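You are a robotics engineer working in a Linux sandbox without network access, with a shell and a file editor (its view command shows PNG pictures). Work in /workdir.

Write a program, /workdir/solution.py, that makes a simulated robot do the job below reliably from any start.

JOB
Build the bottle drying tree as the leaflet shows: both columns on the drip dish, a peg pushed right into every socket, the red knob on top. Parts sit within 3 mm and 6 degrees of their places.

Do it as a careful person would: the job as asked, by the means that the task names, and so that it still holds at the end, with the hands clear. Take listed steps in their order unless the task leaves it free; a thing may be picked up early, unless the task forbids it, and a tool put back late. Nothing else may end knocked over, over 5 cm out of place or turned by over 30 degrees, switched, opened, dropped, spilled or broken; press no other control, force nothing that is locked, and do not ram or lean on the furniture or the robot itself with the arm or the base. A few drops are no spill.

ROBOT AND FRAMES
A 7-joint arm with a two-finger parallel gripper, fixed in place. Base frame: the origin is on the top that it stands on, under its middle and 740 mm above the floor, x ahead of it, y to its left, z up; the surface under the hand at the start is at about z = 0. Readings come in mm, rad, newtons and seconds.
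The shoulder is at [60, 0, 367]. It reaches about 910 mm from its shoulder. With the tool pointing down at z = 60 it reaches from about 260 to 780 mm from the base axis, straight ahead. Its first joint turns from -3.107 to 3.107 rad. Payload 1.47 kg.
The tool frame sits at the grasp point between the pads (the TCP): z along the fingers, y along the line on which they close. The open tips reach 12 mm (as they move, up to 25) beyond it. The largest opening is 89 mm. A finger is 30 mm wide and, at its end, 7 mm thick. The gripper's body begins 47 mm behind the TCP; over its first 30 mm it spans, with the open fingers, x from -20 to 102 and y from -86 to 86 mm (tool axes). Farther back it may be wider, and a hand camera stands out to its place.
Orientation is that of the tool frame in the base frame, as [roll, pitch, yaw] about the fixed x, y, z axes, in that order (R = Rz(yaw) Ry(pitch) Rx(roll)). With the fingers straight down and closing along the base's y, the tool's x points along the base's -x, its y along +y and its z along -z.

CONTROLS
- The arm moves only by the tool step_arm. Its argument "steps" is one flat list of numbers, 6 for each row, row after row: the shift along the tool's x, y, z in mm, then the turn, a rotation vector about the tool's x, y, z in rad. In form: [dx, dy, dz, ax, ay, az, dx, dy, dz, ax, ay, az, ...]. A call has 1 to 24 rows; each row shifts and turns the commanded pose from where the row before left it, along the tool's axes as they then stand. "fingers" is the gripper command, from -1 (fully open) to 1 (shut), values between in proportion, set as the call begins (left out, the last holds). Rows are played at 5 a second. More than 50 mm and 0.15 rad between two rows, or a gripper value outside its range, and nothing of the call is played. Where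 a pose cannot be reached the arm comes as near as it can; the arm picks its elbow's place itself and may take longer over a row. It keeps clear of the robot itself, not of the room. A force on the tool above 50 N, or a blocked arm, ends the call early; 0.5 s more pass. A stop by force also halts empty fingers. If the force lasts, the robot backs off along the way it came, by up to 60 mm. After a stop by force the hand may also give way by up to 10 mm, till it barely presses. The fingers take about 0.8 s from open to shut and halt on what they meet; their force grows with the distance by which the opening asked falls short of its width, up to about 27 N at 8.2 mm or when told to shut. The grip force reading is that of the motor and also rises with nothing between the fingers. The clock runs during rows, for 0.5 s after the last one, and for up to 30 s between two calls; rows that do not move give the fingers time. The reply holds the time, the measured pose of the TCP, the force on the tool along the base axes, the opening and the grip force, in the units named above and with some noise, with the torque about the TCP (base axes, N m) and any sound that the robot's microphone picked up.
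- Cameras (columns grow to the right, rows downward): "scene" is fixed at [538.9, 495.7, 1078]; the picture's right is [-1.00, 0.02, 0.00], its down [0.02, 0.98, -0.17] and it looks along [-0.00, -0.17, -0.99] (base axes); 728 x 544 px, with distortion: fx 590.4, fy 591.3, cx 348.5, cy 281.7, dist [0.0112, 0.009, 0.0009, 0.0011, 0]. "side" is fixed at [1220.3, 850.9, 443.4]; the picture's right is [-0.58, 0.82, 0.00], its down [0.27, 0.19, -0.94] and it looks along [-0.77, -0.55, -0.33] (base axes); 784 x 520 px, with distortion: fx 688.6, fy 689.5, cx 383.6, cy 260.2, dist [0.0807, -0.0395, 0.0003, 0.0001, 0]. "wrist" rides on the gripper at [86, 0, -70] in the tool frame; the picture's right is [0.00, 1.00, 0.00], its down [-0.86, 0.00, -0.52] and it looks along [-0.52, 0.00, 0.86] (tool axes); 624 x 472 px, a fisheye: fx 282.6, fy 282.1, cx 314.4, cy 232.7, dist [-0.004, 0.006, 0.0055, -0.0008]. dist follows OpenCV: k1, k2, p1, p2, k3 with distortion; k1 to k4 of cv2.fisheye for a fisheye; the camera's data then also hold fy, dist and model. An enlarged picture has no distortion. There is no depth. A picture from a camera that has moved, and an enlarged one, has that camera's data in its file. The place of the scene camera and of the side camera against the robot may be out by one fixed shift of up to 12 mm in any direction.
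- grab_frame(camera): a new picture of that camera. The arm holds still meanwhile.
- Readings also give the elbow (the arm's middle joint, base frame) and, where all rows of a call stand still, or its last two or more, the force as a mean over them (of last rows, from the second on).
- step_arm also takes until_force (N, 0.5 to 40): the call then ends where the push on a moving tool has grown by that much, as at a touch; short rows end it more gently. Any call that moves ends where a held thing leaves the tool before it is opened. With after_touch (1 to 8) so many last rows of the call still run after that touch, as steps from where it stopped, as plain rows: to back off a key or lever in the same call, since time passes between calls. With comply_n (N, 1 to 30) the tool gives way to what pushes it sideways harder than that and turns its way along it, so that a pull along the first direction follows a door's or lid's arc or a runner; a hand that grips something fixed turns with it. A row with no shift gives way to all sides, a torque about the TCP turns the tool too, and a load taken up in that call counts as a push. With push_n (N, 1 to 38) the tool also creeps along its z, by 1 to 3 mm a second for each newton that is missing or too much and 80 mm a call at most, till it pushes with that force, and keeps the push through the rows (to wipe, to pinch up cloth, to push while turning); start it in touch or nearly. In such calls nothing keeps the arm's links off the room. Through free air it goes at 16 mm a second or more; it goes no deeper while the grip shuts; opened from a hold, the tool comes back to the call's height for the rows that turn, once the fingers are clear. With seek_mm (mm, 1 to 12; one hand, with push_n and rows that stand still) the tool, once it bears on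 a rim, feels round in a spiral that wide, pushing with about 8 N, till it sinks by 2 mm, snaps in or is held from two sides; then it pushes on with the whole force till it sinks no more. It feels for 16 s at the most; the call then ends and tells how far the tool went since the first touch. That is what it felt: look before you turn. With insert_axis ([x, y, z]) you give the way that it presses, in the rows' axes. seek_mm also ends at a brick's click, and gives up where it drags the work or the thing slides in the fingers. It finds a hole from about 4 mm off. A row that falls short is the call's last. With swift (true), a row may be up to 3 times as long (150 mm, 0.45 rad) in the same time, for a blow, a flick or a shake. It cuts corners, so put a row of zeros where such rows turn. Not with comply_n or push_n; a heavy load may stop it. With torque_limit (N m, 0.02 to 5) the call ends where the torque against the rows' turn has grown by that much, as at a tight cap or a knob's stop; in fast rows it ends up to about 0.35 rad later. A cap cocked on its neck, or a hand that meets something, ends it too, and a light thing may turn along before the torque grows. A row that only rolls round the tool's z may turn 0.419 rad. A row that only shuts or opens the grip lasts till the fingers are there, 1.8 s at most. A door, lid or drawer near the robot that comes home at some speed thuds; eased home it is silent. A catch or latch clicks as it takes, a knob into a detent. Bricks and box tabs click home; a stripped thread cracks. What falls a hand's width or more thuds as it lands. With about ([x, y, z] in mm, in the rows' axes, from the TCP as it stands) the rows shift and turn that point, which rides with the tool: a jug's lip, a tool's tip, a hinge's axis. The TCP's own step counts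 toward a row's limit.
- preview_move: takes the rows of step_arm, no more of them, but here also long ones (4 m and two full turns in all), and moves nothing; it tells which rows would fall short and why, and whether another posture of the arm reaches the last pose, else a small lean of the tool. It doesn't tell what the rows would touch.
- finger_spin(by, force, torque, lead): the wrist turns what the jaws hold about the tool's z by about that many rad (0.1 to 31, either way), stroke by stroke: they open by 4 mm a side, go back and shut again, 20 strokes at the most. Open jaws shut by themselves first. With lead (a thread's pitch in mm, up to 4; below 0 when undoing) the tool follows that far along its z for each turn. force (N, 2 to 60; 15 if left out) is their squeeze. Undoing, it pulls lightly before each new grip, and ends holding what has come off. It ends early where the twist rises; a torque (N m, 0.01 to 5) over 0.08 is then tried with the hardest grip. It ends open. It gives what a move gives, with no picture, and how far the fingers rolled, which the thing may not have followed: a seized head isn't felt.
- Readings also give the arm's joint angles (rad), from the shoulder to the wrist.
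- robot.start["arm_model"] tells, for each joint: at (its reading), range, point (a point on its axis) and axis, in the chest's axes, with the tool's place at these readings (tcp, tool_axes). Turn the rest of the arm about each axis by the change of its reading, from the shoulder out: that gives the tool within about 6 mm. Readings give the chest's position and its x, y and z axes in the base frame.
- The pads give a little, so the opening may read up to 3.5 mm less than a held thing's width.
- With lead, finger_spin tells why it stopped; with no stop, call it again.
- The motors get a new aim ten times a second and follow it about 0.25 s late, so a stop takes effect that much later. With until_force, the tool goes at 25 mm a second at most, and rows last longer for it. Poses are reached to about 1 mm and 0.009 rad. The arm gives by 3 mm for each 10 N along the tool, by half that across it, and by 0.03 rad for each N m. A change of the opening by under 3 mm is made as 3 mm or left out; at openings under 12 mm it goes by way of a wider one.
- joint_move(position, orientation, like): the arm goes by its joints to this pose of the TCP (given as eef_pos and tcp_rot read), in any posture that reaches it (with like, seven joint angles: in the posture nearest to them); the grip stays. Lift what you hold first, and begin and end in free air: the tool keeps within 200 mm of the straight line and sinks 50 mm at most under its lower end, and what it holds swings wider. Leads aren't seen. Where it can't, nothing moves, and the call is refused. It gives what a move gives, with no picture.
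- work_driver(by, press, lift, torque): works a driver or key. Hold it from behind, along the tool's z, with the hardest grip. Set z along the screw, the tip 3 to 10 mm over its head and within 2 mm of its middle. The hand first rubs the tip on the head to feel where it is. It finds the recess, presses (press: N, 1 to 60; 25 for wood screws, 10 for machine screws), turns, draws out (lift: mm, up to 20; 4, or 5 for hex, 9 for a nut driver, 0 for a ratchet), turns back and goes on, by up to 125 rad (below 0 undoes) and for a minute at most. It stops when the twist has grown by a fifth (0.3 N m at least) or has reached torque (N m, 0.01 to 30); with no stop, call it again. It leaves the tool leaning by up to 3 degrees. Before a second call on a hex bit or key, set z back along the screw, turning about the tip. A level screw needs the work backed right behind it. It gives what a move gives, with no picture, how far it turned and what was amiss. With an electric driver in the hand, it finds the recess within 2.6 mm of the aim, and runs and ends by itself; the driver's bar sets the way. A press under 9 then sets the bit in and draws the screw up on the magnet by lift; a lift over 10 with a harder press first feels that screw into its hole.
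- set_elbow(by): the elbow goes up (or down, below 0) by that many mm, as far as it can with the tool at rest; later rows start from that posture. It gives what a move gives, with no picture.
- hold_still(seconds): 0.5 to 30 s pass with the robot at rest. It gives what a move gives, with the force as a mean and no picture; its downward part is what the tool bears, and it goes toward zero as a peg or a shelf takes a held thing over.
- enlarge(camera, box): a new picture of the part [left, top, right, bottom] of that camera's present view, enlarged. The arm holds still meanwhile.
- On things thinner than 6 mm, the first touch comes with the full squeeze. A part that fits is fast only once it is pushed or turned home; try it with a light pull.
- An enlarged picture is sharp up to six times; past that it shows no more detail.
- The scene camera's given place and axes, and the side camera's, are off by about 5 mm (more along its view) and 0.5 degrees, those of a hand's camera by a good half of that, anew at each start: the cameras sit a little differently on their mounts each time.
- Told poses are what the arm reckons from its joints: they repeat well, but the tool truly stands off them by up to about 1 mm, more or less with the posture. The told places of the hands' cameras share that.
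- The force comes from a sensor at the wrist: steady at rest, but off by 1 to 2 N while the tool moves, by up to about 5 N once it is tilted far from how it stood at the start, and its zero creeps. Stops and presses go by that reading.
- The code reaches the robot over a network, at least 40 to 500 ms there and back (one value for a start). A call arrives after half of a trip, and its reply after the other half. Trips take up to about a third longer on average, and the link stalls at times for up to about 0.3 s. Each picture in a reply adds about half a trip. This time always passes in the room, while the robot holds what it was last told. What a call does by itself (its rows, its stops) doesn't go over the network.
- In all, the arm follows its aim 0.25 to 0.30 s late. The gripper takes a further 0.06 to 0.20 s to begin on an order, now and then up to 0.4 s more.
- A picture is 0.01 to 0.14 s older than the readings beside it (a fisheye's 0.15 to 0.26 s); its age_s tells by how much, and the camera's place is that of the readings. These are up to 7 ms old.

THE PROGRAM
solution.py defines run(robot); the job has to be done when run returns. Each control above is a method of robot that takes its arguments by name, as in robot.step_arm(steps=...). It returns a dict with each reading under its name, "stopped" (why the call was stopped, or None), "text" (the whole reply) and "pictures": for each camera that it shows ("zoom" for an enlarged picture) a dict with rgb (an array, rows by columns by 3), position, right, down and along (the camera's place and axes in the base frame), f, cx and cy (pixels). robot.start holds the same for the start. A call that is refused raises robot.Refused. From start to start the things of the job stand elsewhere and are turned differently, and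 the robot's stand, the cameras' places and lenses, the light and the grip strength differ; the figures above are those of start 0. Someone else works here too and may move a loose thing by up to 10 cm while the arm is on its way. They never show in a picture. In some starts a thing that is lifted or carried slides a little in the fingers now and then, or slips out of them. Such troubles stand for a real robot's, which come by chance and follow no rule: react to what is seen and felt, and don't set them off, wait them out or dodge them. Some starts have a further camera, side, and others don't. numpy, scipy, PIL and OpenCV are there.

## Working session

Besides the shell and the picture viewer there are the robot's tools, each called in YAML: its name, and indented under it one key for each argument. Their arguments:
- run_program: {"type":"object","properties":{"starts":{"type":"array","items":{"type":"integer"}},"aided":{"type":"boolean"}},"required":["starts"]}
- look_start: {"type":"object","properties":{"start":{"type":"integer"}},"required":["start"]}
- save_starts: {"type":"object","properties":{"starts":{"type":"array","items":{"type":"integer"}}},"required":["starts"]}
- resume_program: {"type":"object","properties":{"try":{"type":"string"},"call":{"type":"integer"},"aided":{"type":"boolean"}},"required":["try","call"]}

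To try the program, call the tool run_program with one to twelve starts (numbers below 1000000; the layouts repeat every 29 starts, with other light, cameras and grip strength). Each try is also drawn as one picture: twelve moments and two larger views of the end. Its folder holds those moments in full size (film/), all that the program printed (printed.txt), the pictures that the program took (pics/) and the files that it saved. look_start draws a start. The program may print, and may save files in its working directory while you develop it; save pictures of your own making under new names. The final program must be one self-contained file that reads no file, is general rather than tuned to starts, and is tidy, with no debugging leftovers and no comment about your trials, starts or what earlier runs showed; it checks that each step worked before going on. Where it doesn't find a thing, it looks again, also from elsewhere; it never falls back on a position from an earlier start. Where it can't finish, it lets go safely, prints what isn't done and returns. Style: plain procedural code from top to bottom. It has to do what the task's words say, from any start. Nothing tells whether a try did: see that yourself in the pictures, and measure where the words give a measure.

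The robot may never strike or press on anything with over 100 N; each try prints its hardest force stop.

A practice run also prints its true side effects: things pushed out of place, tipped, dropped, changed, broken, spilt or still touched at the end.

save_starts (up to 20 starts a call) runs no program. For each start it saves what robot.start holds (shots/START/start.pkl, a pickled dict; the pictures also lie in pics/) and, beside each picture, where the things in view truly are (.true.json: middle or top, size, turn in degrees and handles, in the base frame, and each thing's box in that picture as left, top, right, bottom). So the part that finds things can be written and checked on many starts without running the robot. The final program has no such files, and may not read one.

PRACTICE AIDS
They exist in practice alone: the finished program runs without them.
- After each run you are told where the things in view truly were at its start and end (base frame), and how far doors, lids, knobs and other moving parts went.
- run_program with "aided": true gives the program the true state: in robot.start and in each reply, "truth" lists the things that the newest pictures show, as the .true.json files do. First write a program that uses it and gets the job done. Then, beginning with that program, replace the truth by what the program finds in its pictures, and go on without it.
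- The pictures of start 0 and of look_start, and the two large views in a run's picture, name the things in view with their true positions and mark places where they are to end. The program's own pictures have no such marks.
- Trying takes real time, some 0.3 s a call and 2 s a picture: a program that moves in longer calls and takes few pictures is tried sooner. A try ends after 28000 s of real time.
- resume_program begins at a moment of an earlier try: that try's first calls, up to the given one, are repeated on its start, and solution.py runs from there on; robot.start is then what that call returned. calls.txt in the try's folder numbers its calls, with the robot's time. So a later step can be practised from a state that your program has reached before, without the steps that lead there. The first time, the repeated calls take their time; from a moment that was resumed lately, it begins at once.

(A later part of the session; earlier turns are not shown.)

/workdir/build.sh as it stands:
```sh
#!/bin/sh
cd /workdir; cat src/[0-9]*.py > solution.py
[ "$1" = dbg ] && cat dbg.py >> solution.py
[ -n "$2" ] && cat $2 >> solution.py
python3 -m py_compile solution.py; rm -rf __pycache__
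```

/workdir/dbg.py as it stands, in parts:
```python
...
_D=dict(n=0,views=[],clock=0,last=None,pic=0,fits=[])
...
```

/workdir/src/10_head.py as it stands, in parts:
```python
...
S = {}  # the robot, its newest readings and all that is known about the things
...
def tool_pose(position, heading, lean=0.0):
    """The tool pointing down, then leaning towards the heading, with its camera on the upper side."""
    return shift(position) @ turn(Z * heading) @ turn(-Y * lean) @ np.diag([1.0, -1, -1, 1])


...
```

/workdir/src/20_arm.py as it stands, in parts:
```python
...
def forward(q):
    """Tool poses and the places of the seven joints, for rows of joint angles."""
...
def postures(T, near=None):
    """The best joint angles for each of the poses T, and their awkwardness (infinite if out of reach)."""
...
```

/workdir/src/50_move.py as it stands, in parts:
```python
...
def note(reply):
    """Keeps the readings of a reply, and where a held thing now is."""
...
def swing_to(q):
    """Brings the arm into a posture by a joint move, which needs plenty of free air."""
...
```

run_program:
  starts: [1,2,3,4,5,6,7,8,9,10,12,15]

```text
start 1: the program ran to its end; ended at 411 s after 250 calls; force stops 0; side effects: none; picture: runs/015_start1/film.png
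truly, at the start (base frame, mm): drip dish middle [511.0, 213.0, 45.0], turned -179.0 degrees; green column middle [772.0, 358.0, 58.0], turned -121.0 degrees; white peg middle [674.0, 297.0, 62.0], turned -179.0 degrees; white peg middle [675.0, 251.0, 62.0], turned -179.0 degrees; white peg middle [676.0, 205.0, 62.0], turned -179.0 degrees; white peg middle [677.0, 159.0, 62.0], turned -179.0 degrees; green column middle [243.0, 342.0, 58.0], turned -3.0 degrees; white peg middle [344.0, 289.0, 62.0], turned -179.0 degrees; white peg middle [345.0, 243.0, 62.0], turned -179.0 degrees; white peg middle [346.0, 197.0, 62.0], turned -179.0 degrees; white peg middle [347.0, 151.0, 62.0], turned -179.0 degrees; red top knob middle [244.0, 133.0, 43.0], turned -140.0 degrees; tree board middle [512.0, 158.0, 17.0], turned -179.0 degrees
truly, at the end (base frame, mm): drip dish middle [511.0, 213.0, 45.0], turned -179.0 degrees; green column middle [510.0, 213.0, 200.0], turned -42.0 degrees; white peg middle [549.0, 255.0, 211.0], turned -115.0 degrees; white peg middle [553.0, 174.0, 210.0], turned 153.0 degrees; white peg middle [472.0, 170.0, 211.0], turned 95.0 degrees; white peg middle [468.0, 251.0, 211.0], turned -128.0 degrees; green column middle [511.0, 213.0, 110.0], turned 3.0 degrees; white peg middle [513.0, 155.0, 120.0], turned 107.0 degrees; white peg middle [453.0, 210.0, 120.0], turned 101.0 degrees; white peg middle [508.0, 270.0, 120.0], turned -169.0 degrees; white peg middle [568.0, 215.0, 120.0], turned 84.0 degrees; red top knob middle [510.0, 213.0, 263.0], turned -177.0 degrees
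[250] end; cpu 17

start 2: the program ran to its end; ended at 190 s after 122 calls; force stops 0; side effects: none; picture: runs/015_start2/film.png
truly, at the start (base frame, mm): drip dish middle [472.0, 227.0, 45.0], turned -179.0 degrees; green column middle [766.0, 385.0, 58.0], turned -170.0 degrees; white peg middle [635.0, 309.0, 62.0], turned -179.0 degrees; white peg middle [636.0, 263.0, 62.0], turned -179.0 degrees; white peg middle [637.0, 217.0, 62.0], turned -179.0 degrees; white peg middle [637.0, 171.0, 62.0], turned -179.0 degrees; green column middle [194.0, 379.0, 58.0], turned 105.0 degrees; white peg middle [305.0, 304.0, 62.0], turned -179.0 degrees; white peg middle [306.0, 258.0, 62.0], turned -179.0 degrees; white peg middle [307.0, 212.0, 62.0], turned -179.0 degrees; white peg middle [307.0, 166.0, 62.0], turned -179.0 degrees; red top knob middle [237.0, 188.0, 43.0], turned -179.0 degrees; tree board middle [472.0, 172.0, 17.0], turned -179.0 degrees
truly, at the end (base frame, mm): drip dish middle [472.0, 227.0, 45.0], turned -179.0 degrees; green column middle [820.0, 419.0, 58.0], turned -171.0 degrees; white peg middle [635.0, 309.0, 62.0], turned -179.0 degrees; white peg middle [636.0, 263.0, 62.0], turned -179.0 degrees; white peg middle [637.0, 217.0, 62.0], turned -179.0 degrees; white peg middle [637.0, 171.0, 62.0], turned -179.0 degrees; green column middle [471.0, 227.0, 110.0], turned 90.0 degrees; white peg middle [472.0, 170.0, 121.0], turned 90.0 degrees; white peg middle [414.0, 227.0, 121.0], turned 92.0 degrees; white peg middle [471.0, 284.0, 121.0], turned 180.0 degrees; white peg middle [529.0, 227.0, 120.0], turned 99.0 degrees; red top knob middle [237.0, 188.0, 43.0], turned -179.0 degrees
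truly, parts that move: cheese mill lid turns from 0 (shut) to 100 (open) degrees: -0 at the start, -0 to -0 on the way, -0 at the end
[116] TROUBLE the column is not where it was
the column is not where it was
[121] TROUBLE the hand cannot get at the column
the hand cannot get at the column
[121] TROUBLE the hand cannot get at the column
the hand cannot get at the column
[121] TROUBLE the hand cannot get at the column
the hand cannot get at the column
[122] end; cpu 10

start 3: the program ran to its end; ended at 394 s after 243 calls; force stops 0; side effects: none; picture: runs/015_start3/film.png
truly, at the start (base frame, mm): drip dish middle [460.0, 319.0, 45.0], turned 179.0 degrees; green column middle [734.0, 476.0, 58.0], turned 51.0 degrees; white peg middle [626.0, 398.0, 62.0], turned 179.0 degrees; white peg middle [626.0, 352.0, 62.0], turned 179.0 degrees; white peg middle [625.0, 306.0, 62.0], turned 179.0 degrees; white peg middle [625.0, 260.0, 62.0], turned 179.0 degrees; green column middle [191.0, 382.0, 70.0], turned 179.0 degrees; white peg middle [296.0, 401.0, 62.0], turned 179.0 degrees; white peg middle [296.0, 355.0, 62.0], turned 179.0 degrees; white peg middle [295.0, 309.0, 62.0], turned 179.0 degrees; white peg middle [295.0, 263.0, 62.0], turned 179.0 degrees; red top knob middle [219.0, 204.0, 43.0], turned 59.0 degrees
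truly, at the end (base frame, mm): drip dish middle [460.0, 319.0, 45.0], turned 179.0 degrees; green column middle [460.0, 319.0, 200.0], turned 135.0 degrees; white peg middle [501.0, 360.0, 211.0], turned -95.0 degrees; white peg middle [501.0, 278.0, 210.0], turned 149.0 degrees; white peg middle [419.0, 279.0, 210.0], turned -94.0 degrees; white peg middle [420.0, 360.0, 211.0], turned -114.0 degrees; green column middle [460.0, 319.0, 110.0], turned 180.0 degrees; white peg middle [460.0, 262.0, 121.0], turned 72.0 degrees; white peg middle [403.0, 320.0, 120.0], turned -63.0 degrees; white peg middle [461.0, 377.0, 121.0], turned 149.0 degrees; white peg middle [518.0, 319.0, 120.0], turned 81.0 degrees; red top knob middle [460.0, 319.0, 263.0], turned 89.0 degrees; leaflet middle [467.0, -50.0, 133.0], turned -177.0 degrees; cheese mill presser middle [150.0, -275.0, 352.0], slid to -0.0 (shut 0.0, open 38.0)
truly, parts that move: cheese mill presser slides from 0 (shut) to 38 (open) mm: -0 at the start, -0 to -0 on the way, -0 at the end
[114] TROUBLE the fingers did not get the column
the fingers did not get the column
[243] end; cpu 18

start 4: the program ran to its end; ended at 442 s after 259 calls; force stops 0; side effects: none; picture: runs/015_start4/film.png
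truly, at the start (base frame, mm): drip dish middle [499.0, 311.0, 45.0], turned 178.0 degrees; green column middle [763.0, 409.0, 70.0], turned 66.0 degrees; white peg middle [666.0, 385.0, 62.0], turned 178.0 degrees; white peg middle [665.0, 339.0, 62.0], turned 178.0 degrees; white peg middle [663.0, 293.0, 62.0], turned 178.0 degrees; white peg middle [661.0, 247.0, 62.0], turned 178.0 degrees; green column middle [239.0, 388.0, 70.0], turned 125.0 degrees; white peg middle [337.0, 397.0, 62.0], turned 178.0 degrees; white peg middle [335.0, 351.0, 62.0], turned 178.0 degrees; white peg middle [333.0, 305.0, 62.0], turned 178.0 degrees; white peg middle [332.0, 259.0, 62.0], turned 178.0 degrees; red top knob middle [237.0, 214.0, 43.0], turned -62.0 degrees; tree board middle [497.0, 256.0, 17.0], turned 178.0 degrees
truly, at the end (base frame, mm): drip dish middle [499.0, 311.0, 45.0], turned 178.0 degrees; green column middle [499.0, 311.0, 200.0], turned 133.0 degrees; white peg middle [541.0, 350.0, 211.0], turned 135.0 degrees; white peg middle [538.0, 269.0, 210.0], turned 147.0 degrees; white peg middle [456.0, 272.0, 210.0], turned -74.0 degrees; white peg middle [460.0, 354.0, 210.0], turned -129.0 degrees; green column middle [499.0, 311.0, 110.0], turned 88.0 degrees; white peg middle [497.0, 254.0, 120.0], turned 103.0 degrees; white peg middle [441.0, 313.0, 121.0], turned -132.0 degrees; white peg middle [501.0, 369.0, 120.0], turned 129.0 degrees; white peg middle [556.0, 310.0, 121.0], turned 95.0 degrees; red top knob middle [499.0, 312.0, 263.0], turned -92.0 degrees
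[259] end; cpu 17

start 5: the program ran to its end; ended at 372 s after 229 calls; force stops 0; side effects: none; picture: runs/015_start5/film.png
truly, at the start (base frame, mm): drip dish middle [462.0, 236.0, 45.0], turned 2.0 degrees; green column middle [201.0, 129.0, 70.0], turned -26.0 degrees; white peg middle [300.0, 149.0, 62.0], turned 2.0 degrees; white peg middle [299.0, 195.0, 62.0], turned 2.0 degrees; white peg middle [297.0, 241.0, 62.0], turned 2.0 degrees; white peg middle [295.0, 287.0, 62.0], turned 2.0 degrees; green column middle [750.0, 141.0, 70.0], turned -76.0 degrees; white peg middle [630.0, 162.0, 62.0], turned 2.0 degrees; white peg middle [628.0, 208.0, 62.0], turned 2.0 degrees; white peg middle [627.0, 254.0, 62.0], turned 2.0 degrees; white peg middle [625.0, 300.0, 62.0], turned 2.0 degrees; red top knob middle [696.0, 280.0, 43.0], turned 2.0 degrees; tree board middle [460.0, 291.0, 17.0], turned 2.0 degrees; leaflet middle [548.0, 609.0, 133.0], turned 0.0 degrees
truly, at the end (base frame, mm): drip dish middle [462.0, 236.0, 45.0], turned 2.0 degrees; green column middle [462.0, 235.0, 110.0], turned 2.0 degrees; white peg middle [460.0, 293.0, 120.0], turned 11.0 degrees; white peg middle [405.0, 233.0, 120.0], turned -79.0 degrees; white peg middle [465.0, 178.0, 121.0], turned -101.0 degrees; white peg middle [520.0, 238.0, 120.0], turned -79.0 degrees; green column middle [462.0, 236.0, 200.0], turned -43.0 degrees; white peg middle [501.0, 278.0, 211.0], turned -7.0 degrees; white peg middle [420.0, 275.0, 210.0], turned 56.0 degrees; white peg middle [423.0, 193.0, 210.0], turned 62.0 degrees; white peg middle [505.0, 197.0, 210.0], turned -28.0 degrees; red top knob middle [462.0, 236.0, 263.0], turned 3.0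 degrees
[229] end; cpu 17

start 6: the program ran to its end; ended at 492 s after 273 calls; force stops 0; side effects: none; picture: runs/015_start6/film.png
truly, at the start (base frame, mm): drip dish middle [462.0, 307.0, 45.0], turned 179.0 degrees; green column middle [781.0, 437.0, 58.0], turned -48.0 degrees; white peg middle [629.0, 382.0, 62.0], turned 179.0 degrees; white peg middle [628.0, 336.0, 62.0], turned 179.0 degrees; white peg middle [627.0, 290.0, 62.0], turned 179.0 degrees; white peg middle [626.0, 244.0, 62.0], turned 179.0 degrees; green column middle [216.0, 381.0, 70.0], turned 84.0 degrees; white peg middle [299.0, 391.0, 62.0], turned 179.0 degrees; white peg middle [298.0, 345.0, 62.0], turned 179.0 degrees; white peg middle [297.0, 299.0, 62.0], turned 179.0 degrees; white peg middle [296.0, 253.0, 62.0], turned 179.0 degrees; red top knob middle [196.0, 217.0, 43.0], turned 101.0 degrees
truly, at the end (base frame, mm): drip dish middle [462.0, 307.0, 45.0], turned 179.0 degrees; green column middle [463.0, 307.0, 200.0], turned -136.0 degrees; white peg middle [421.0, 267.0, 210.0], turned -73.0 degrees; white peg middle [423.0, 348.0, 210.0], turned -128.0 degrees; white peg middle [504.0, 347.0, 210.0], turned 107.0 degrees; white peg middle [503.0, 265.0, 210.0], turned -163.0 degrees; green column middle [462.0, 307.0, 110.0], turned 89.0 degrees; white peg middle [520.0, 305.0, 120.0], turned 164.0 degrees; white peg middle [461.0, 249.0, 121.0], turned 88.0 degrees; white peg middle [405.0, 308.0, 120.0], turned -118.0 degrees; white peg middle [464.0, 364.0, 121.0], turned 146.0 degrees; red top knob middle [463.0, 307.0, 263.0], turned 88.0 degrees; leaflet middle [500.0, -54.0, 133.0], turned 179.0 degrees; cheese mill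 presser middle [150.0, -275.0, 352.0], slid to -0.0 (shut 0.0, open 38.0)
truly, parts that move: cheese mill presser slides from 0 (shut) to 38 (open) mm: -0 at the start, -0 to -0 on the way, -0 at the end
[119] TROUBLE the fingers did not get the column
the fingers did not get the column
[273] end; cpu 18

start 7: the program ran to its end; ended at 448 s after 258 calls; force stops 0; side effects: none; picture: runs/015_start7/film.png
truly, at the start (base frame, mm): drip dish middle [506.0, 312.0, 45.0], turned -178.0 degrees; green column middle [745.0, 398.0, 70.0], turned 7.0 degrees; white peg middle [669.0, 397.0, 62.0], turned -178.0 degrees; white peg middle [670.0, 351.0, 62.0], turned -178.0 degrees; white peg middle [671.0, 305.0, 62.0], turned -178.0 degrees; white peg middle [672.0, 259.0, 62.0], turned -178.0 degrees; green column middle [220.0, 376.0, 70.0], turned -101.0 degrees; white peg middle [339.0, 388.0, 62.0], turned -178.0 degrees; white peg middle [340.0, 342.0, 62.0], turned -178.0 degrees; white peg middle [341.0, 296.0, 62.0], turned -178.0 degrees; white peg middle [343.0, 250.0, 62.0], turned -178.0 degrees; red top knob middle [254.0, 200.0, 43.0], turned -178.0 degrees; tree board middle [507.0, 257.0, 17.0], turned -178.0 degrees; leaflet middle [511.0, -45.0, 133.0], turned 180.0 degrees
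truly, at the end (base frame, mm): drip dish middle [506.0, 312.0, 45.0], turned -178.0 degrees; green column middle [506.0, 313.0, 200.0], turned 46.0 degrees; white peg middle [547.0, 273.0, 210.0], turned 95.0 degrees; white peg middle [466.0, 271.0, 211.0], turned -43.0 degrees; white peg middle [464.0, 353.0, 210.0], turned -125.0 degrees; white peg middle [546.0, 354.0, 210.0], turned 145.0 degrees; green column middle [506.0, 312.0, 110.0], turned -89.0 degrees; white peg middle [564.0, 313.0, 120.0], turned 140.0 degrees; white peg middle [507.0, 255.0, 121.0], turned 87.0 degrees; white peg middle [448.0, 311.0, 120.0], turned -116.0 degrees; white peg middle [505.0, 370.0, 120.0], turned 132.0 degrees; red top knob middle [506.0, 312.0, 263.0], turned -180.0 degrees
truly, parts that move: cheese mill presser slides from 0 (shut) to 38 (open) mm: -0 at the start, -0 to -0 on the way, -0 at the end
[110] TROUBLE the column is not where it was
the column is not where it was
[258] end; cpu 18

start 8: the program ran to its end; ended at 386 s after 245 calls; force stops 0; side effects: none; picture: runs/015_start8/film.png
truly, at the start (base frame, mm): drip dish middle [497.0, 220.0, 45.0], turned 178.0 degrees; green column middle [743.0, 267.0, 70.0], turned -107.0 degrees; white peg middle [665.0, 295.0, 62.0], turned 178.0 degrees; white peg middle [663.0, 249.0, 62.0], turned 178.0 degrees; white peg middle [662.0, 203.0, 62.0], turned 178.0 degrees; white peg middle [660.0, 157.0, 62.0], turned 178.0 degrees; green column middle [229.0, 289.0, 70.0], turned 178.0 degrees; white peg middle [335.0, 306.0, 62.0], turned 178.0 degrees; white peg middle [333.0, 260.0, 62.0], turned 178.0 degrees; white peg middle [332.0, 214.0, 62.0], turned 178.0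 degrees; white peg middle [330.0, 168.0, 62.0], turned 178.0 degrees; red top knob middle [247.0, 128.0, 43.0], turned 12.0 degrees
truly, at the end (base frame, mm): drip dish middle [497.0, 220.0, 45.0], turned 178.0 degrees; green column middle [497.0, 220.0, 200.0], turned -136.0 degrees; white peg middle [537.0, 179.0, 210.0], turned 148.0 degrees; white peg middle [456.0, 181.0, 211.0], turned -79.0 degrees; white peg middle [457.0, 262.0, 211.0], turned -141.0 degrees; white peg middle [539.0, 260.0, 210.0], turned 142.0 degrees; green column middle [497.0, 220.0, 110.0], turned 179.0 degrees; white peg middle [496.0, 163.0, 120.0], turned 74.0 degrees; white peg middle [440.0, 222.0, 120.0], turned 97.0 degrees; white peg middle [499.0, 278.0, 120.0], turned -173.0 degrees; white peg middle [555.0, 219.0, 120.0], turned 80.0 degrees; red top knob middle [497.0, 221.0, 263.0], turned -1.0 degrees; leaflet middle [459.0, -137.0, 133.0], turned 177.0 degrees
[245] end; cpu 17

start 9: the program ran to its end; ended at 208 s after 130 calls; force stops 0; side effects: bt column0 is still touched; picture: runs/015_start9/film.png
truly, at the start (base frame, mm): drip dish middle [530.0, 310.0, 45.0], turned -180.0 degrees; green column middle [813.0, 397.0, 70.0], turned -163.0 degrees; white peg middle [695.0, 390.0, 62.0], turned -180.0 degrees; white peg middle [695.0, 344.0, 62.0], turned -180.0 degrees; white peg middle [695.0, 298.0, 62.0], turned -180.0 degrees; white peg middle [695.0, 252.0, 62.0], turned -180.0 degrees; green column middle [310.0, 506.0, 40.0], turned -173.0 degrees; white peg middle [365.0, 390.0, 62.0], turned -180.0 degrees; white peg middle [365.0, 344.0, 62.0], turned -180.0 degrees; white peg middle [365.0, 298.0, 62.0],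 turned -180.0 degrees; white peg middle [365.0, 252.0, 62.0], turned -180.0 degrees; red top knob middle [271.0, 267.0, 43.0], turned 117.0 degrees; leaflet middle [503.0, -47.0, 133.0], turned 180.0 degrees; spinner crank middle [558.0, -345.0, 282.0], turned to -0.0 degrees (shut 0.0, open 360.0); spinner lid middle [510.0, -347.0, 243.0], turned to -0.0 degrees (shut 0.0, open 95.0); salad spinner middle [510.0, -337.0, 174.0], turned 0.0 degrees
truly, at the end (base frame, mm): drip dish middle [530.0, 310.0, 45.0], turned -180.0 degrees; green column middle [533.0, 311.0, 340.0], turned 135.0 degrees; white peg middle [695.0, 390.0, 62.0], turned -180.0 degrees; white peg middle [695.0, 344.0, 62.0], turned -180.0 degrees; white peg middle [695.0, 298.0, 62.0], turned -180.0 degrees; white peg middle [695.0, 252.0, 62.0], turned -180.0 degrees; green column middle [530.0, 310.0, 110.0], turned -180.0 degrees; white peg middle [587.0, 310.0, 121.0], turned 140.0 degrees; white peg middle [530.0, 253.0, 121.0], turned 87.0 degrees; white peg middle [472.0, 310.0, 121.0], turned -129.0 degrees; white peg middle [530.0, 368.0, 120.0], turned 131.0 degrees; red top knob middle [271.0, 267.0, 43.0], turned 117.0 degrees; tree board middle [530.0, 255.0, 17.0], turned -180.0 degrees
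truly, parts that move: spinner crank turns from 0 (shut) to 360 (open) degrees: -0 at the start, -0 to -0 on the way, -0 at the end; spinner lid turns from 0 (shut) to 95 (open) degrees: -0 at the start, -0 to -0 on the way, -0 at the end
[121] TROUBLE the arm did not get there: None
the arm did not get there: None
[124] TROUBLE the arm could not change its posture: it found no way there; nothing moved
the arm could not change its posture: it found no way there; nothing moved
[127] TROUBLE the arm could not change its posture: it found no way there; nothing moved
the arm could not change its posture: it found no way there; nothing moved
[130] TROUBLE the arm could not change its posture: it found no way there; nothing moved
the arm could not change its posture: it found no way there; nothing moved
[130] end; cpu 9

start 10: the program ran to its end; ended at 468 s after 293 calls; force stops 0; side effects: none; picture: runs/015_start10/film.png
truly, at the start (base frame, mm): drip dish middle [508.0, 271.0, 45.0], turned -174.0 degrees; green column middle [760.0, 446.0, 58.0], turned 4.0 degrees; white peg middle [664.0, 367.0, 62.0], turned -174.0 degrees; white peg middle [669.0, 321.0, 62.0], turned -174.0 degrees; white peg middle [673.0, 275.0, 62.0], turned -174.0 degrees; white peg middle [678.0, 230.0, 62.0], turned -174.0 degrees; green column middle [227.0, 390.0, 58.0], turned 32.0 degrees; white peg middle [336.0, 335.0, 62.0], turned -174.0 degrees; white peg middle [340.0, 289.0, 62.0], turned -174.0 degrees; white peg middle [345.0, 243.0, 62.0], turned -174.0 degrees; white peg middle [349.0, 197.0, 62.0], turned -174.0 degrees; red top knob middle [259.0, 178.0, 43.0], turned -26.0 degrees; tree board middle [513.0, 216.0, 17.0], turned -174.0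 degrees
truly, at the end (base frame, mm): drip dish middle [508.0, 271.0, 45.0], turned -174.0 degrees; green column middle [508.0, 272.0, 200.0], turned 50.0 degrees; white peg middle [552.0, 235.0, 210.0], turned 99.0 degrees; white peg middle [471.0, 227.0, 210.0], turned 114.0 degrees; white peg middle [463.0, 308.0, 210.0], turned -121.0 degrees; white peg middle [544.0, 316.0, 210.0], turned 149.0 degrees; green column middle [508.0, 271.0, 110.0], turned 5.0 degrees; white peg middle [513.0, 214.0, 121.0], turned 90.0 degrees; white peg middle [450.0, 266.0, 120.0], turned 104.0 degrees; white peg middle [502.0, 329.0, 120.0], turned -166.0 degrees; white peg middle [565.0, 277.0, 120.0], turned 87.0 degrees; red top knob middle [508.0, 272.0, 263.0], turned -174.0 degrees
[138] TROUBLE the peg does not sit right
the peg does not sit right
[220] STOP step_arm stopped in row 9: the held thing left the tool; the commanded pose is now the measured one
[220] TROUBLE the knob slipped out of the fingers
the knob slipped out of the fingers
[293] end; cpu 22

start 12: the program ran to its end; ended at 419 s after 252 calls; force stops 0; side effects: none; picture: runs/015_start12/film.png
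truly, at the start (base frame, mm): drip dish middle [469.0, 277.0, 45.0], turned -178.0 degrees; green column middle [731.0, 436.0, 58.0], turned 113.0 degrees; white peg middle [631.0, 362.0, 62.0], turned -178.0 degrees; white peg middle [633.0, 316.0, 62.0], turned -178.0 degrees; white peg middle [634.0, 270.0, 62.0], turned -178.0 degrees; white peg middle [635.0, 224.0, 62.0], turned -178.0 degrees; green column middle [164.0, 491.0, 40.0], turned 53.0 degrees; white peg middle [301.0, 352.0, 62.0], turned -178.0 degrees; white peg middle [303.0, 306.0, 62.0], turned -178.0 degrees; white peg middle [304.0, 261.0, 62.0], turned -178.0 degrees; white peg middle [305.0, 215.0, 62.0], turned -178.0 degrees; red top knob middle [235.0, 236.0, 43.0], turned -178.0 degrees; leaflet middle [559.0, -92.0, 133.0], turned -177.0 degrees; tree board middle [470.0, 222.0, 17.0], turned -178.0 degrees
truly, at the end (base frame, mm): drip dish middle [469.0, 277.0, 45.0], turned -178.0 degrees; green column middle [469.0, 277.0, 200.0], turned 138.0 degrees; white peg middle [511.0, 238.0, 210.0], turned 152.0 degrees; white peg middle [430.0, 235.0, 211.0], turned -90.0 degrees; white peg middle [426.0, 316.0, 210.0], turned -124.0 degrees; white peg middle [508.0, 320.0, 210.0], turned 164.0 degrees; green column middle [469.0, 277.0, 110.0], turned 2.0 degrees; white peg middle [526.0, 279.0, 120.0], turned 119.0 degrees; white peg middle [470.0, 220.0, 121.0], turned 95.0 degrees; white peg middle [411.0, 275.0, 120.0], turned -115.0 degrees; white peg middle [467.0, 335.0, 120.0], turned -152.0 degrees; red top knob middle [469.0, 277.0, 263.0], turned -178.0 degrees
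[252] end; cpu 17

start 15: the program ran to its end; ended at 450 s after 260 calls; force stops 0; side effects: none; picture: runs/015_start15/film.png
truly, at the start (base frame, mm): drip dish middle [512.0, 312.0, 45.0], turned -178.0 degrees; green column middle [761.0, 396.0, 70.0], turned -11.0 degrees; white peg middle [673.0, 399.0, 62.0], turned -178.0 degrees; white peg middle [675.0, 353.0, 62.0], turned -178.0 degrees; white peg middle [677.0, 307.0, 62.0], turned -178.0 degrees; white peg middle [679.0, 261.0, 62.0], turned -178.0 degrees; green column middle [218.0, 547.0, 29.0], turned 43.0 degrees; white peg middle [344.0, 386.0, 62.0], turned -178.0 degrees; white peg middle [345.0, 340.0, 62.0], turned -178.0 degrees; white peg middle [347.0, 294.0, 62.0], turned -178.0 degrees; white peg middle [349.0, 248.0, 62.0], turned -178.0 degrees; red top knob middle [214.0, 263.0, 43.0], turned 164.0 degrees; tree board middle [514.0, 257.0, 17.0], turned -178.0 degrees
truly, at the end (base frame, mm): drip dish middle [512.0, 312.0, 45.0], turned -178.0 degrees; green column middle [512.0, 312.0, 200.0], turned -41.0 degrees; white peg middle [555.0, 274.0, 210.0], turned 97.0 degrees; white peg middle [474.0, 269.0, 211.0], turned 141.0 degrees; white peg middle [468.0, 351.0, 210.0], turned -140.0 degrees; white peg middle [550.0, 355.0, 211.0], turned 140.0 degrees; green column middle [512.0, 312.0, 110.0], turned 3.0 degrees; white peg middle [509.0, 370.0, 120.0], turned -150.0 degrees; white peg middle [569.0, 315.0, 120.0], turned 141.0 degrees; white peg middle [514.0, 255.0, 120.0], turned 107.0 degrees; white peg middle [454.0, 310.0, 120.0], turned -114.0 degrees; red top knob middle [512.0, 313.0, 263.0], turned 94.0 degrees
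[260] end; cpu 21
```

```bash
cd /workdir
cd runs; for s in 3 6; do grep -B7 -A9 TROUBLE 015_start$s/log.txt | grep -v "scene.* 0\.[0-3]" | cut -c1-150; echo; done; grep -A14 "step 5" 015_start9/log.txt | cut -c1-170; echo; grep -B7 -A9 "sit right" 015_start10/log.txt | cut -c1-150; grep -B3 -A9 "slipped" 015_start10/log.txt | cut -c1-150; grep -c set_elbow 015*/log.txt | tr '\n' ' '; grep -c joint_move 015*/log.txt | tr '\n' ' '
```

```text
[104|172] REACH set_elbow
[105|176]   travel dq [2.45, -2.37, -2.14, -0.05, -2.24, 0.2, 1.37] q [0.61, 1.01, 0.0, 1.31, 0.88, 0.22, -1.08]
[106|176]   fit column wrist 106 0.92 [733.9 476.1   0.7] t0.1 h127 y51.3 moved [-1.4  1.4 -1.5] 0.6deg
[108|179] REACH step_arm
[109|180] REACH step_arm
[110|181] REACH step_arm
[111|181] REACH step_arm
[114|186] TROUBLE the fingers did not get the column
[115|187]    set_elbow [3.061, -1.37, -2.133, 1.251, -1.358, 0.435, 0.271]
[115|187] REACH set_elbow
[117|193]    joint_move [1.646, -0.609, 0.038, 2.292, 0.023, 1.463, -0.028]
[120|194]   fit column scene 120 0.93 [736.7 477.2   2.4] t0.1 h-118 y51.6 moved [-4.5 -0.8  2. ] 1.6deg
[120|194] ==== step 5 column
[120|194] grip column loose [736.7 477.2   2.4] t0.1 h-118 y51.6 cost1.5 w36 h75 lean39 -> goal 0.1s
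[123|203]   fit column wrist 123 0.93 [735.5 478.6   1.4] t0.1 h131 y51.9 moved [-1.2  1.4 -1. ] 0.4deg

[109|197] REACH set_elbow
[110|201]   travel dq [2.53, -2.57, -1.9, -0.1, -1.53, 0.65, 0.45] q [0.53, 1.07, 0.0, 1.27, -0.37, 0.13, 0.42]
[111|201]   fit column wrist 111 0.93 [780.8 437.3   0.9] t0.1 h62 y41.5 moved [-1.   0.1  0.3] 0.5deg
[113|204] REACH step_arm
[114|205] REACH step_arm
[115|206] REACH step_arm
[116|207] REACH step_arm
[119|212] TROUBLE the fingers did not get the column
[120|213]    set_elbow [3.058, -1.489, -1.913, 1.178, -1.904, 0.759, 0.887]
[120|213] REACH set_elbow
[121|216] REACH step_arm
[122|219]    joint_move [1.649, -0.609, 0.038, 2.292, 0.017, 1.461, -0.021]
[125|220]   fit column scene 125 0.91 [781.8 437.2   0.6] t0.5 h72 y41.7 moved [-0.8  0.7  0. ] 1.8deg
[125|220] ==== step 5 column
[125|220] grip column loose [781.8 437.2   0.6] t0.5 h72 y41.7 cost2.0 w36 h75 lean39 -> goal 0.1s

[110|179] ==== step 5 column
[110|179] grip column loose [813.  399.4  11.9] t0.6 h95 y17.2 cost2.8 w16 h111 lean59 -> goal 0.0s
[111|181]    set_elbow [-2.538, -0.593, 2.951, 1.557, 0.314, 0.977, 0.066]
[111|181] REACH set_elbow
[113|185]   fit column wrist 113 0.84 [813.1 397.5  12.2] t0.3 h92 y16.7 moved [ 0.1 -1.9  0.3] 0.6deg
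[121|202] REACH step_arm
[121|202] TROUBLE the arm did not get there: None
[121|202] ==== step 5 column
[122|202]    set_elbow [-1.021, -2.018, 1.267, 2.29, 1.789, 1.033, -0.054]
[122|202] REACH set_elbow
[124|204] TROUBLE the arm could not change its posture: it found no way there; nothing moved
[124|204] ==== step 5 column
[125|205]    set_elbow [-1.059, -1.881, 1.18, 2.246, 1.676, 1.023, -0.099]
[125|205] REACH set_elbow
[127|206] TROUBLE the arm could not change its posture: it found no way there; nothing moved
[127|206] ==== step 5 column
[128|207]    set_elbow [-1.059, -1.881, 1.18, 2.246, 1.676, 1.023, -0.099]
[128|207] REACH set_elbow
[130|208] TROUBLE the arm could not change its posture: it found no way there; nothing moved
[130|208] end; cpu 9

[130|211]   fit peg wrist 130 0.79 [537.6 310.7 204.7] t37.9 h50 y-39.2 moved [-0.7  0.3  0.8] 0.2deg
[130|211]   in hand: slid [-0.5 -0.3 -0.8] [ 0.1 -0.1  0.1]
[130|211]   fit column wrist 130 0.78 [508.9 272.3 142.8] t0.2 h-79 y50.8 moved [ 1.1  0.1 -0.3] 0.2deg
[135|217]   push 7.0 left -1.2 lat [-0.6 -0.4] F [-0.7  0.4  5.4] False
[138|220]   fit column wrist 138 0.79 [508.4 271.8 142.8] t0.2 h-37 y50.7 moved [-0.5 -0.5  0. ] 0.2deg
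[138|220]   fit peg wrist 138 0.28 [524.3 290.8 172.6] t40.7 h52 y-38.8 moved [-0.3 -0.6 -0.2] 2.7deg
[138|220]   offset peg [-0.4 -0.2 -0.6] 2.7deg
[138|220] TROUBLE the peg does not sit right
[138|220] ==== step 6 peg
[138|220] grip peg racked [524.3 290.8 172.6] t40.7 h52 y-38.8 cost0.3 w12 h82 lean37 -> goal 0.2s
[140|223]   fit peg wrist 140 0.94 [524.1 291.1 172.5] t39.9 h51 y-39.3 moved [-0.2  0.3 -0.1] 1.2deg
[149|235]   fit peg wrist 149 0.90 [539.9 310.2 203.8] t38.0 h51 y-39.0 moved [0.4 0.  0.3] 0.4deg
[149|235]   in hand: slid [-0.  -0.2 -0.5] [-0.2  0.2 -0.3]
[149|235]   fit column wrist 149 0.65 [509.  272.3 142.7] t0.3 h-117 y51.3 moved [ 0.6  0.5 -0.1] 0.7deg
[152|240]   push 7.0 left -1.3 lat [-1.6  0.1] F [-1.1 -0.3  5.3] False
[155|243]   fit column wrist 155 0.78 [508.1 271.8 142.7] t0.3 h-92 y50.9 moved [-0.9 -0.5  0. ] 0.4deg
[155|243]   fit peg wrist 155 0.91 [524.  291.2 173.2] t39.8 h51 y-39.1 moved [-0.2 -0.3  0.2] 1.9deg
[210|333] grip knob loose [257.4 178.8  12.1] t0.2 h-12 y20.2 cost0.6 w36 h23 lean9 -> goal 0.6s
[212|339]   fit knob wrist 212 0.93 [258.8 178.8  12.7] t0.3 h-76 y20.4 moved [ 1.4 -0.   0.6] 0.3deg
[220|352] STOP step_arm stopped in row 9: the held thing left the tool; the commanded pose is now the measured one
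[220|352] TROUBLE the knob slipped out of the fingers
[223|355]   fit knob scene 223 0.59 [228.1 163.8  29.4] t89.9 h163 y175.5 moved [-1.1  2.1 -0.9] 3.3deg
[223|355]   fit knob scene 223 0.23 [171.2 184.9  30.7] t91.1 h-23 y156.7 moved [-4.2  3.6  0.4] 3.6deg
[223|355]   fit knob scene 223 0.23 [230.6 176.   30.2] t90.5 h-170 y9.1 moved [ 1.2 -0.6 -0.1] 0.5deg
[223|355]   fit knob scene 223 0.50 [215.8 165.1  24.7] t44.1 h134 y123.6 moved [0.3 1.5 0.9] 7.0deg
[223|355]   fit knob scene 223 0.57 [228.9 164.3  30.8] t87.6 h162 y-175.2 moved [-1.  -0.6  0.8] 7.6deg
[223|355]   fit knob scene 223 0.43 [223.3 176.3  51.9] t122.1 h-180 y-0.6 moved [-3.6  0.1 -2. ] 2.2deg
[223|355]   fit knob scene 223 0.34 [192.8 194.8  65.2] t135.3 h-54 y126.4 moved [-4.2  3.  -1. ] 4.7deg
[223|355]   fit knob scene 223 0.41 [179.7 174.7  26.5] t57.5 h6 y-2.1 moved [-1.7 -1.6 -1.3] 6.0deg
[223|355]   fit knob scene 223 0.30 [169.4 179.7  33.4] t88.2 h-9 y4.0 moved [-6.4 -1.5 -4.2] 14.6deg
015_start1/log.txt:2 015_start10/log.txt:6 015_start12/log.txt:2 015_start15/log.txt:2 015_start2/log.txt:4 015_start3/log.txt:8 015_start4/log.txt:4 015_start5/log.txt:2 015_start6/log.txt:12 015_start7/log.txt:6 015_start8/log.txt:14 015_start9/log.txt:10 015_start1/log.txt:0 015_start10/log.txt:0 015_start12/log.txt:1 015_start15/log.txt:0 015_start2/log.txt:0 015_start3/log.txt:1 015_start4/log.txt:0 015_start5/log.txt:0 015_start6/log.txt:1 015_start7/log.txt:0 015_start8/log.txt:0 015_start9/log.txt:1 
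```

```bash
cd /workdir && cat > x1.py <<'E'
def _run(robot):
    S.update(robot=robot,held=None); note(robot.start)
    Q=[postures(np.array([tool_pose(p,h,l)]))[0][0] for p,h,l in (((420,100,420),0.3,0),((750,400,330),-1.2,.6),((200,450,300),2.8,0.),((500,200,330),-1.0,-.5))]
    log=[]
    for q in Q:
        a=S['q']; t=_D['clock']; swing_to(q); log.append((t,_D['clock'],a,S['q']))
        print('%.1f'%(_D['clock']-t),np.round(q,2).tolist(),np.round(S['q']-q,3).tolist(),S['tool'][:3,3]-forward(q[None])[0][0,:3,3])
    print(_D['last']['text'])
    _pickle.dump(log,open('jm.pkl','wb'))
E
./build.sh dbg x1.py
```

```text
(no output)
```

run_program:
  starts: [2]

```text
start 2: the program ran to its end; ended at 15 s after 4 calls; force stops 0; side effects: none; picture: runs/016_start2/film.png
truly, at the start (base frame, mm): drip dish middle [472.0, 227.0, 45.0], turned -179.0 degrees; green column middle [766.0, 385.0, 58.0], turned -170.0 degrees; white peg middle [635.0, 309.0, 62.0], turned -179.0 degrees; white peg middle [636.0, 263.0, 62.0], turned -179.0 degrees; white peg middle [637.0, 217.0, 62.0], turned -179.0 degrees; white peg middle [637.0, 171.0, 62.0], turned -179.0 degrees; green column middle [194.0, 379.0, 58.0], turned 105.0 degrees; white peg middle [305.0, 304.0, 62.0], turned -179.0 degrees; white peg middle [306.0, 258.0, 62.0], turned -179.0 degrees; white peg middle [307.0, 212.0, 62.0], turned -179.0 degrees; white peg middle [307.0, 166.0, 62.0], turned -179.0 degrees; red top knob middle [237.0, 188.0, 43.0], turned -179.0 degrees; tree board middle [472.0, 172.0, 17.0], turned -179.0 degrees
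truly, at the end (base frame, mm): drip dish middle [472.0, 227.0, 45.0], turned -179.0 degrees; green column middle [766.0, 385.0, 58.0], turned -170.0 degrees; white peg middle [635.0, 309.0, 62.0], turned -179.0 degrees; white peg middle [636.0, 263.0, 62.0], turned -179.0 degrees; white peg middle [637.0, 217.0, 62.0], turned -179.0 degrees; white peg middle [637.0, 171.0, 62.0], turned -179.0 degrees; green column middle [194.0, 379.0, 58.0], turned 105.0 degrees; white peg middle [305.0, 304.0, 62.0], turned -179.0 degrees; white peg middle [306.0, 258.0, 62.0], turned -179.0 degrees; white peg middle [307.0, 212.0, 62.0], turned -179.0 degrees; white peg middle [307.0, 166.0, 62.0], turned -179.0 degrees; red top knob middle [237.0, 188.0, 43.0], turned -179.0 degrees; tree board middle [472.0, 172.0, 17.0], turned -179.0 degrees; leaflet middle [493.0, -156.0, 133.0], turned 177.0 degrees
3.4 [0.27, -0.36, 0.0, 2.13, -0.0, 1.37, -0.03] [-0.009, -0.003, 0.007, 0.002, 0.002, -0.001, -0.006] [-0.4 -0.8  0.4]
2.9 [0.7, 1.16, 0.0, 0.4, -0.58, 1.76, 1.84] [0.013, -0.007, -0.066, 0.012, 0.06, -0.012, -0.009] [ 0.   0.6 -0.3]
4.6 [1.27, 0.03, 0.0, 2.08, -0.0, 1.03, -1.53] [-0.089, -0.0, 0.091, -0.001, 0.0, 0.002, 0.002] [-0.4 -0.3 -0.2]
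3.8 [0.21, 0.16, 0.0, 1.87, 0.48, 1.33, 1.04] [0.08, -0.001, -0.086, 0.0, 0.013, 0.004, -0.007] [ 0.1 -0.  -0.3]
clock: 14.7
eef_pos: [500.1, 200.0, 329.7]
tcp_rot: [-3.142, 0.499, -1.002]
wrist_force: [0.1, 0.2, 0.0]
ft_torque: [-0.04, 0.02, 0.02]
opening: 88.8
gripper_force: 0.0
joint angles: [0.293, 0.162, -0.086, 1.869, 0.494, 1.333, 1.037]
elbow: [155.9, 24.0, 648.0]
chest position: [-0.0, -0.1, 366.9]
chest axes: [[1.0, 0.0, 0.0], [0.0, 1.0, 0.0], [0.0, 0.0, 1.0]]
[4] end; cpu 0
```

```bash
cd /workdir && ls runs/016_start2/film; cat runs/016_start2/calls.txt
```

```text
00_0s.png
01_0s.png
02_6s.png
03_6s.png
04_6s.png
05_6s.png
06_15s.png
07_15s.png
08_15s.png
09_15s.png
10_15s.png
11_15s.png
1 3.4 s joint_move
2 6.3 s joint_move
3 10.9 s joint_move
4 14.7 s joint_move
```

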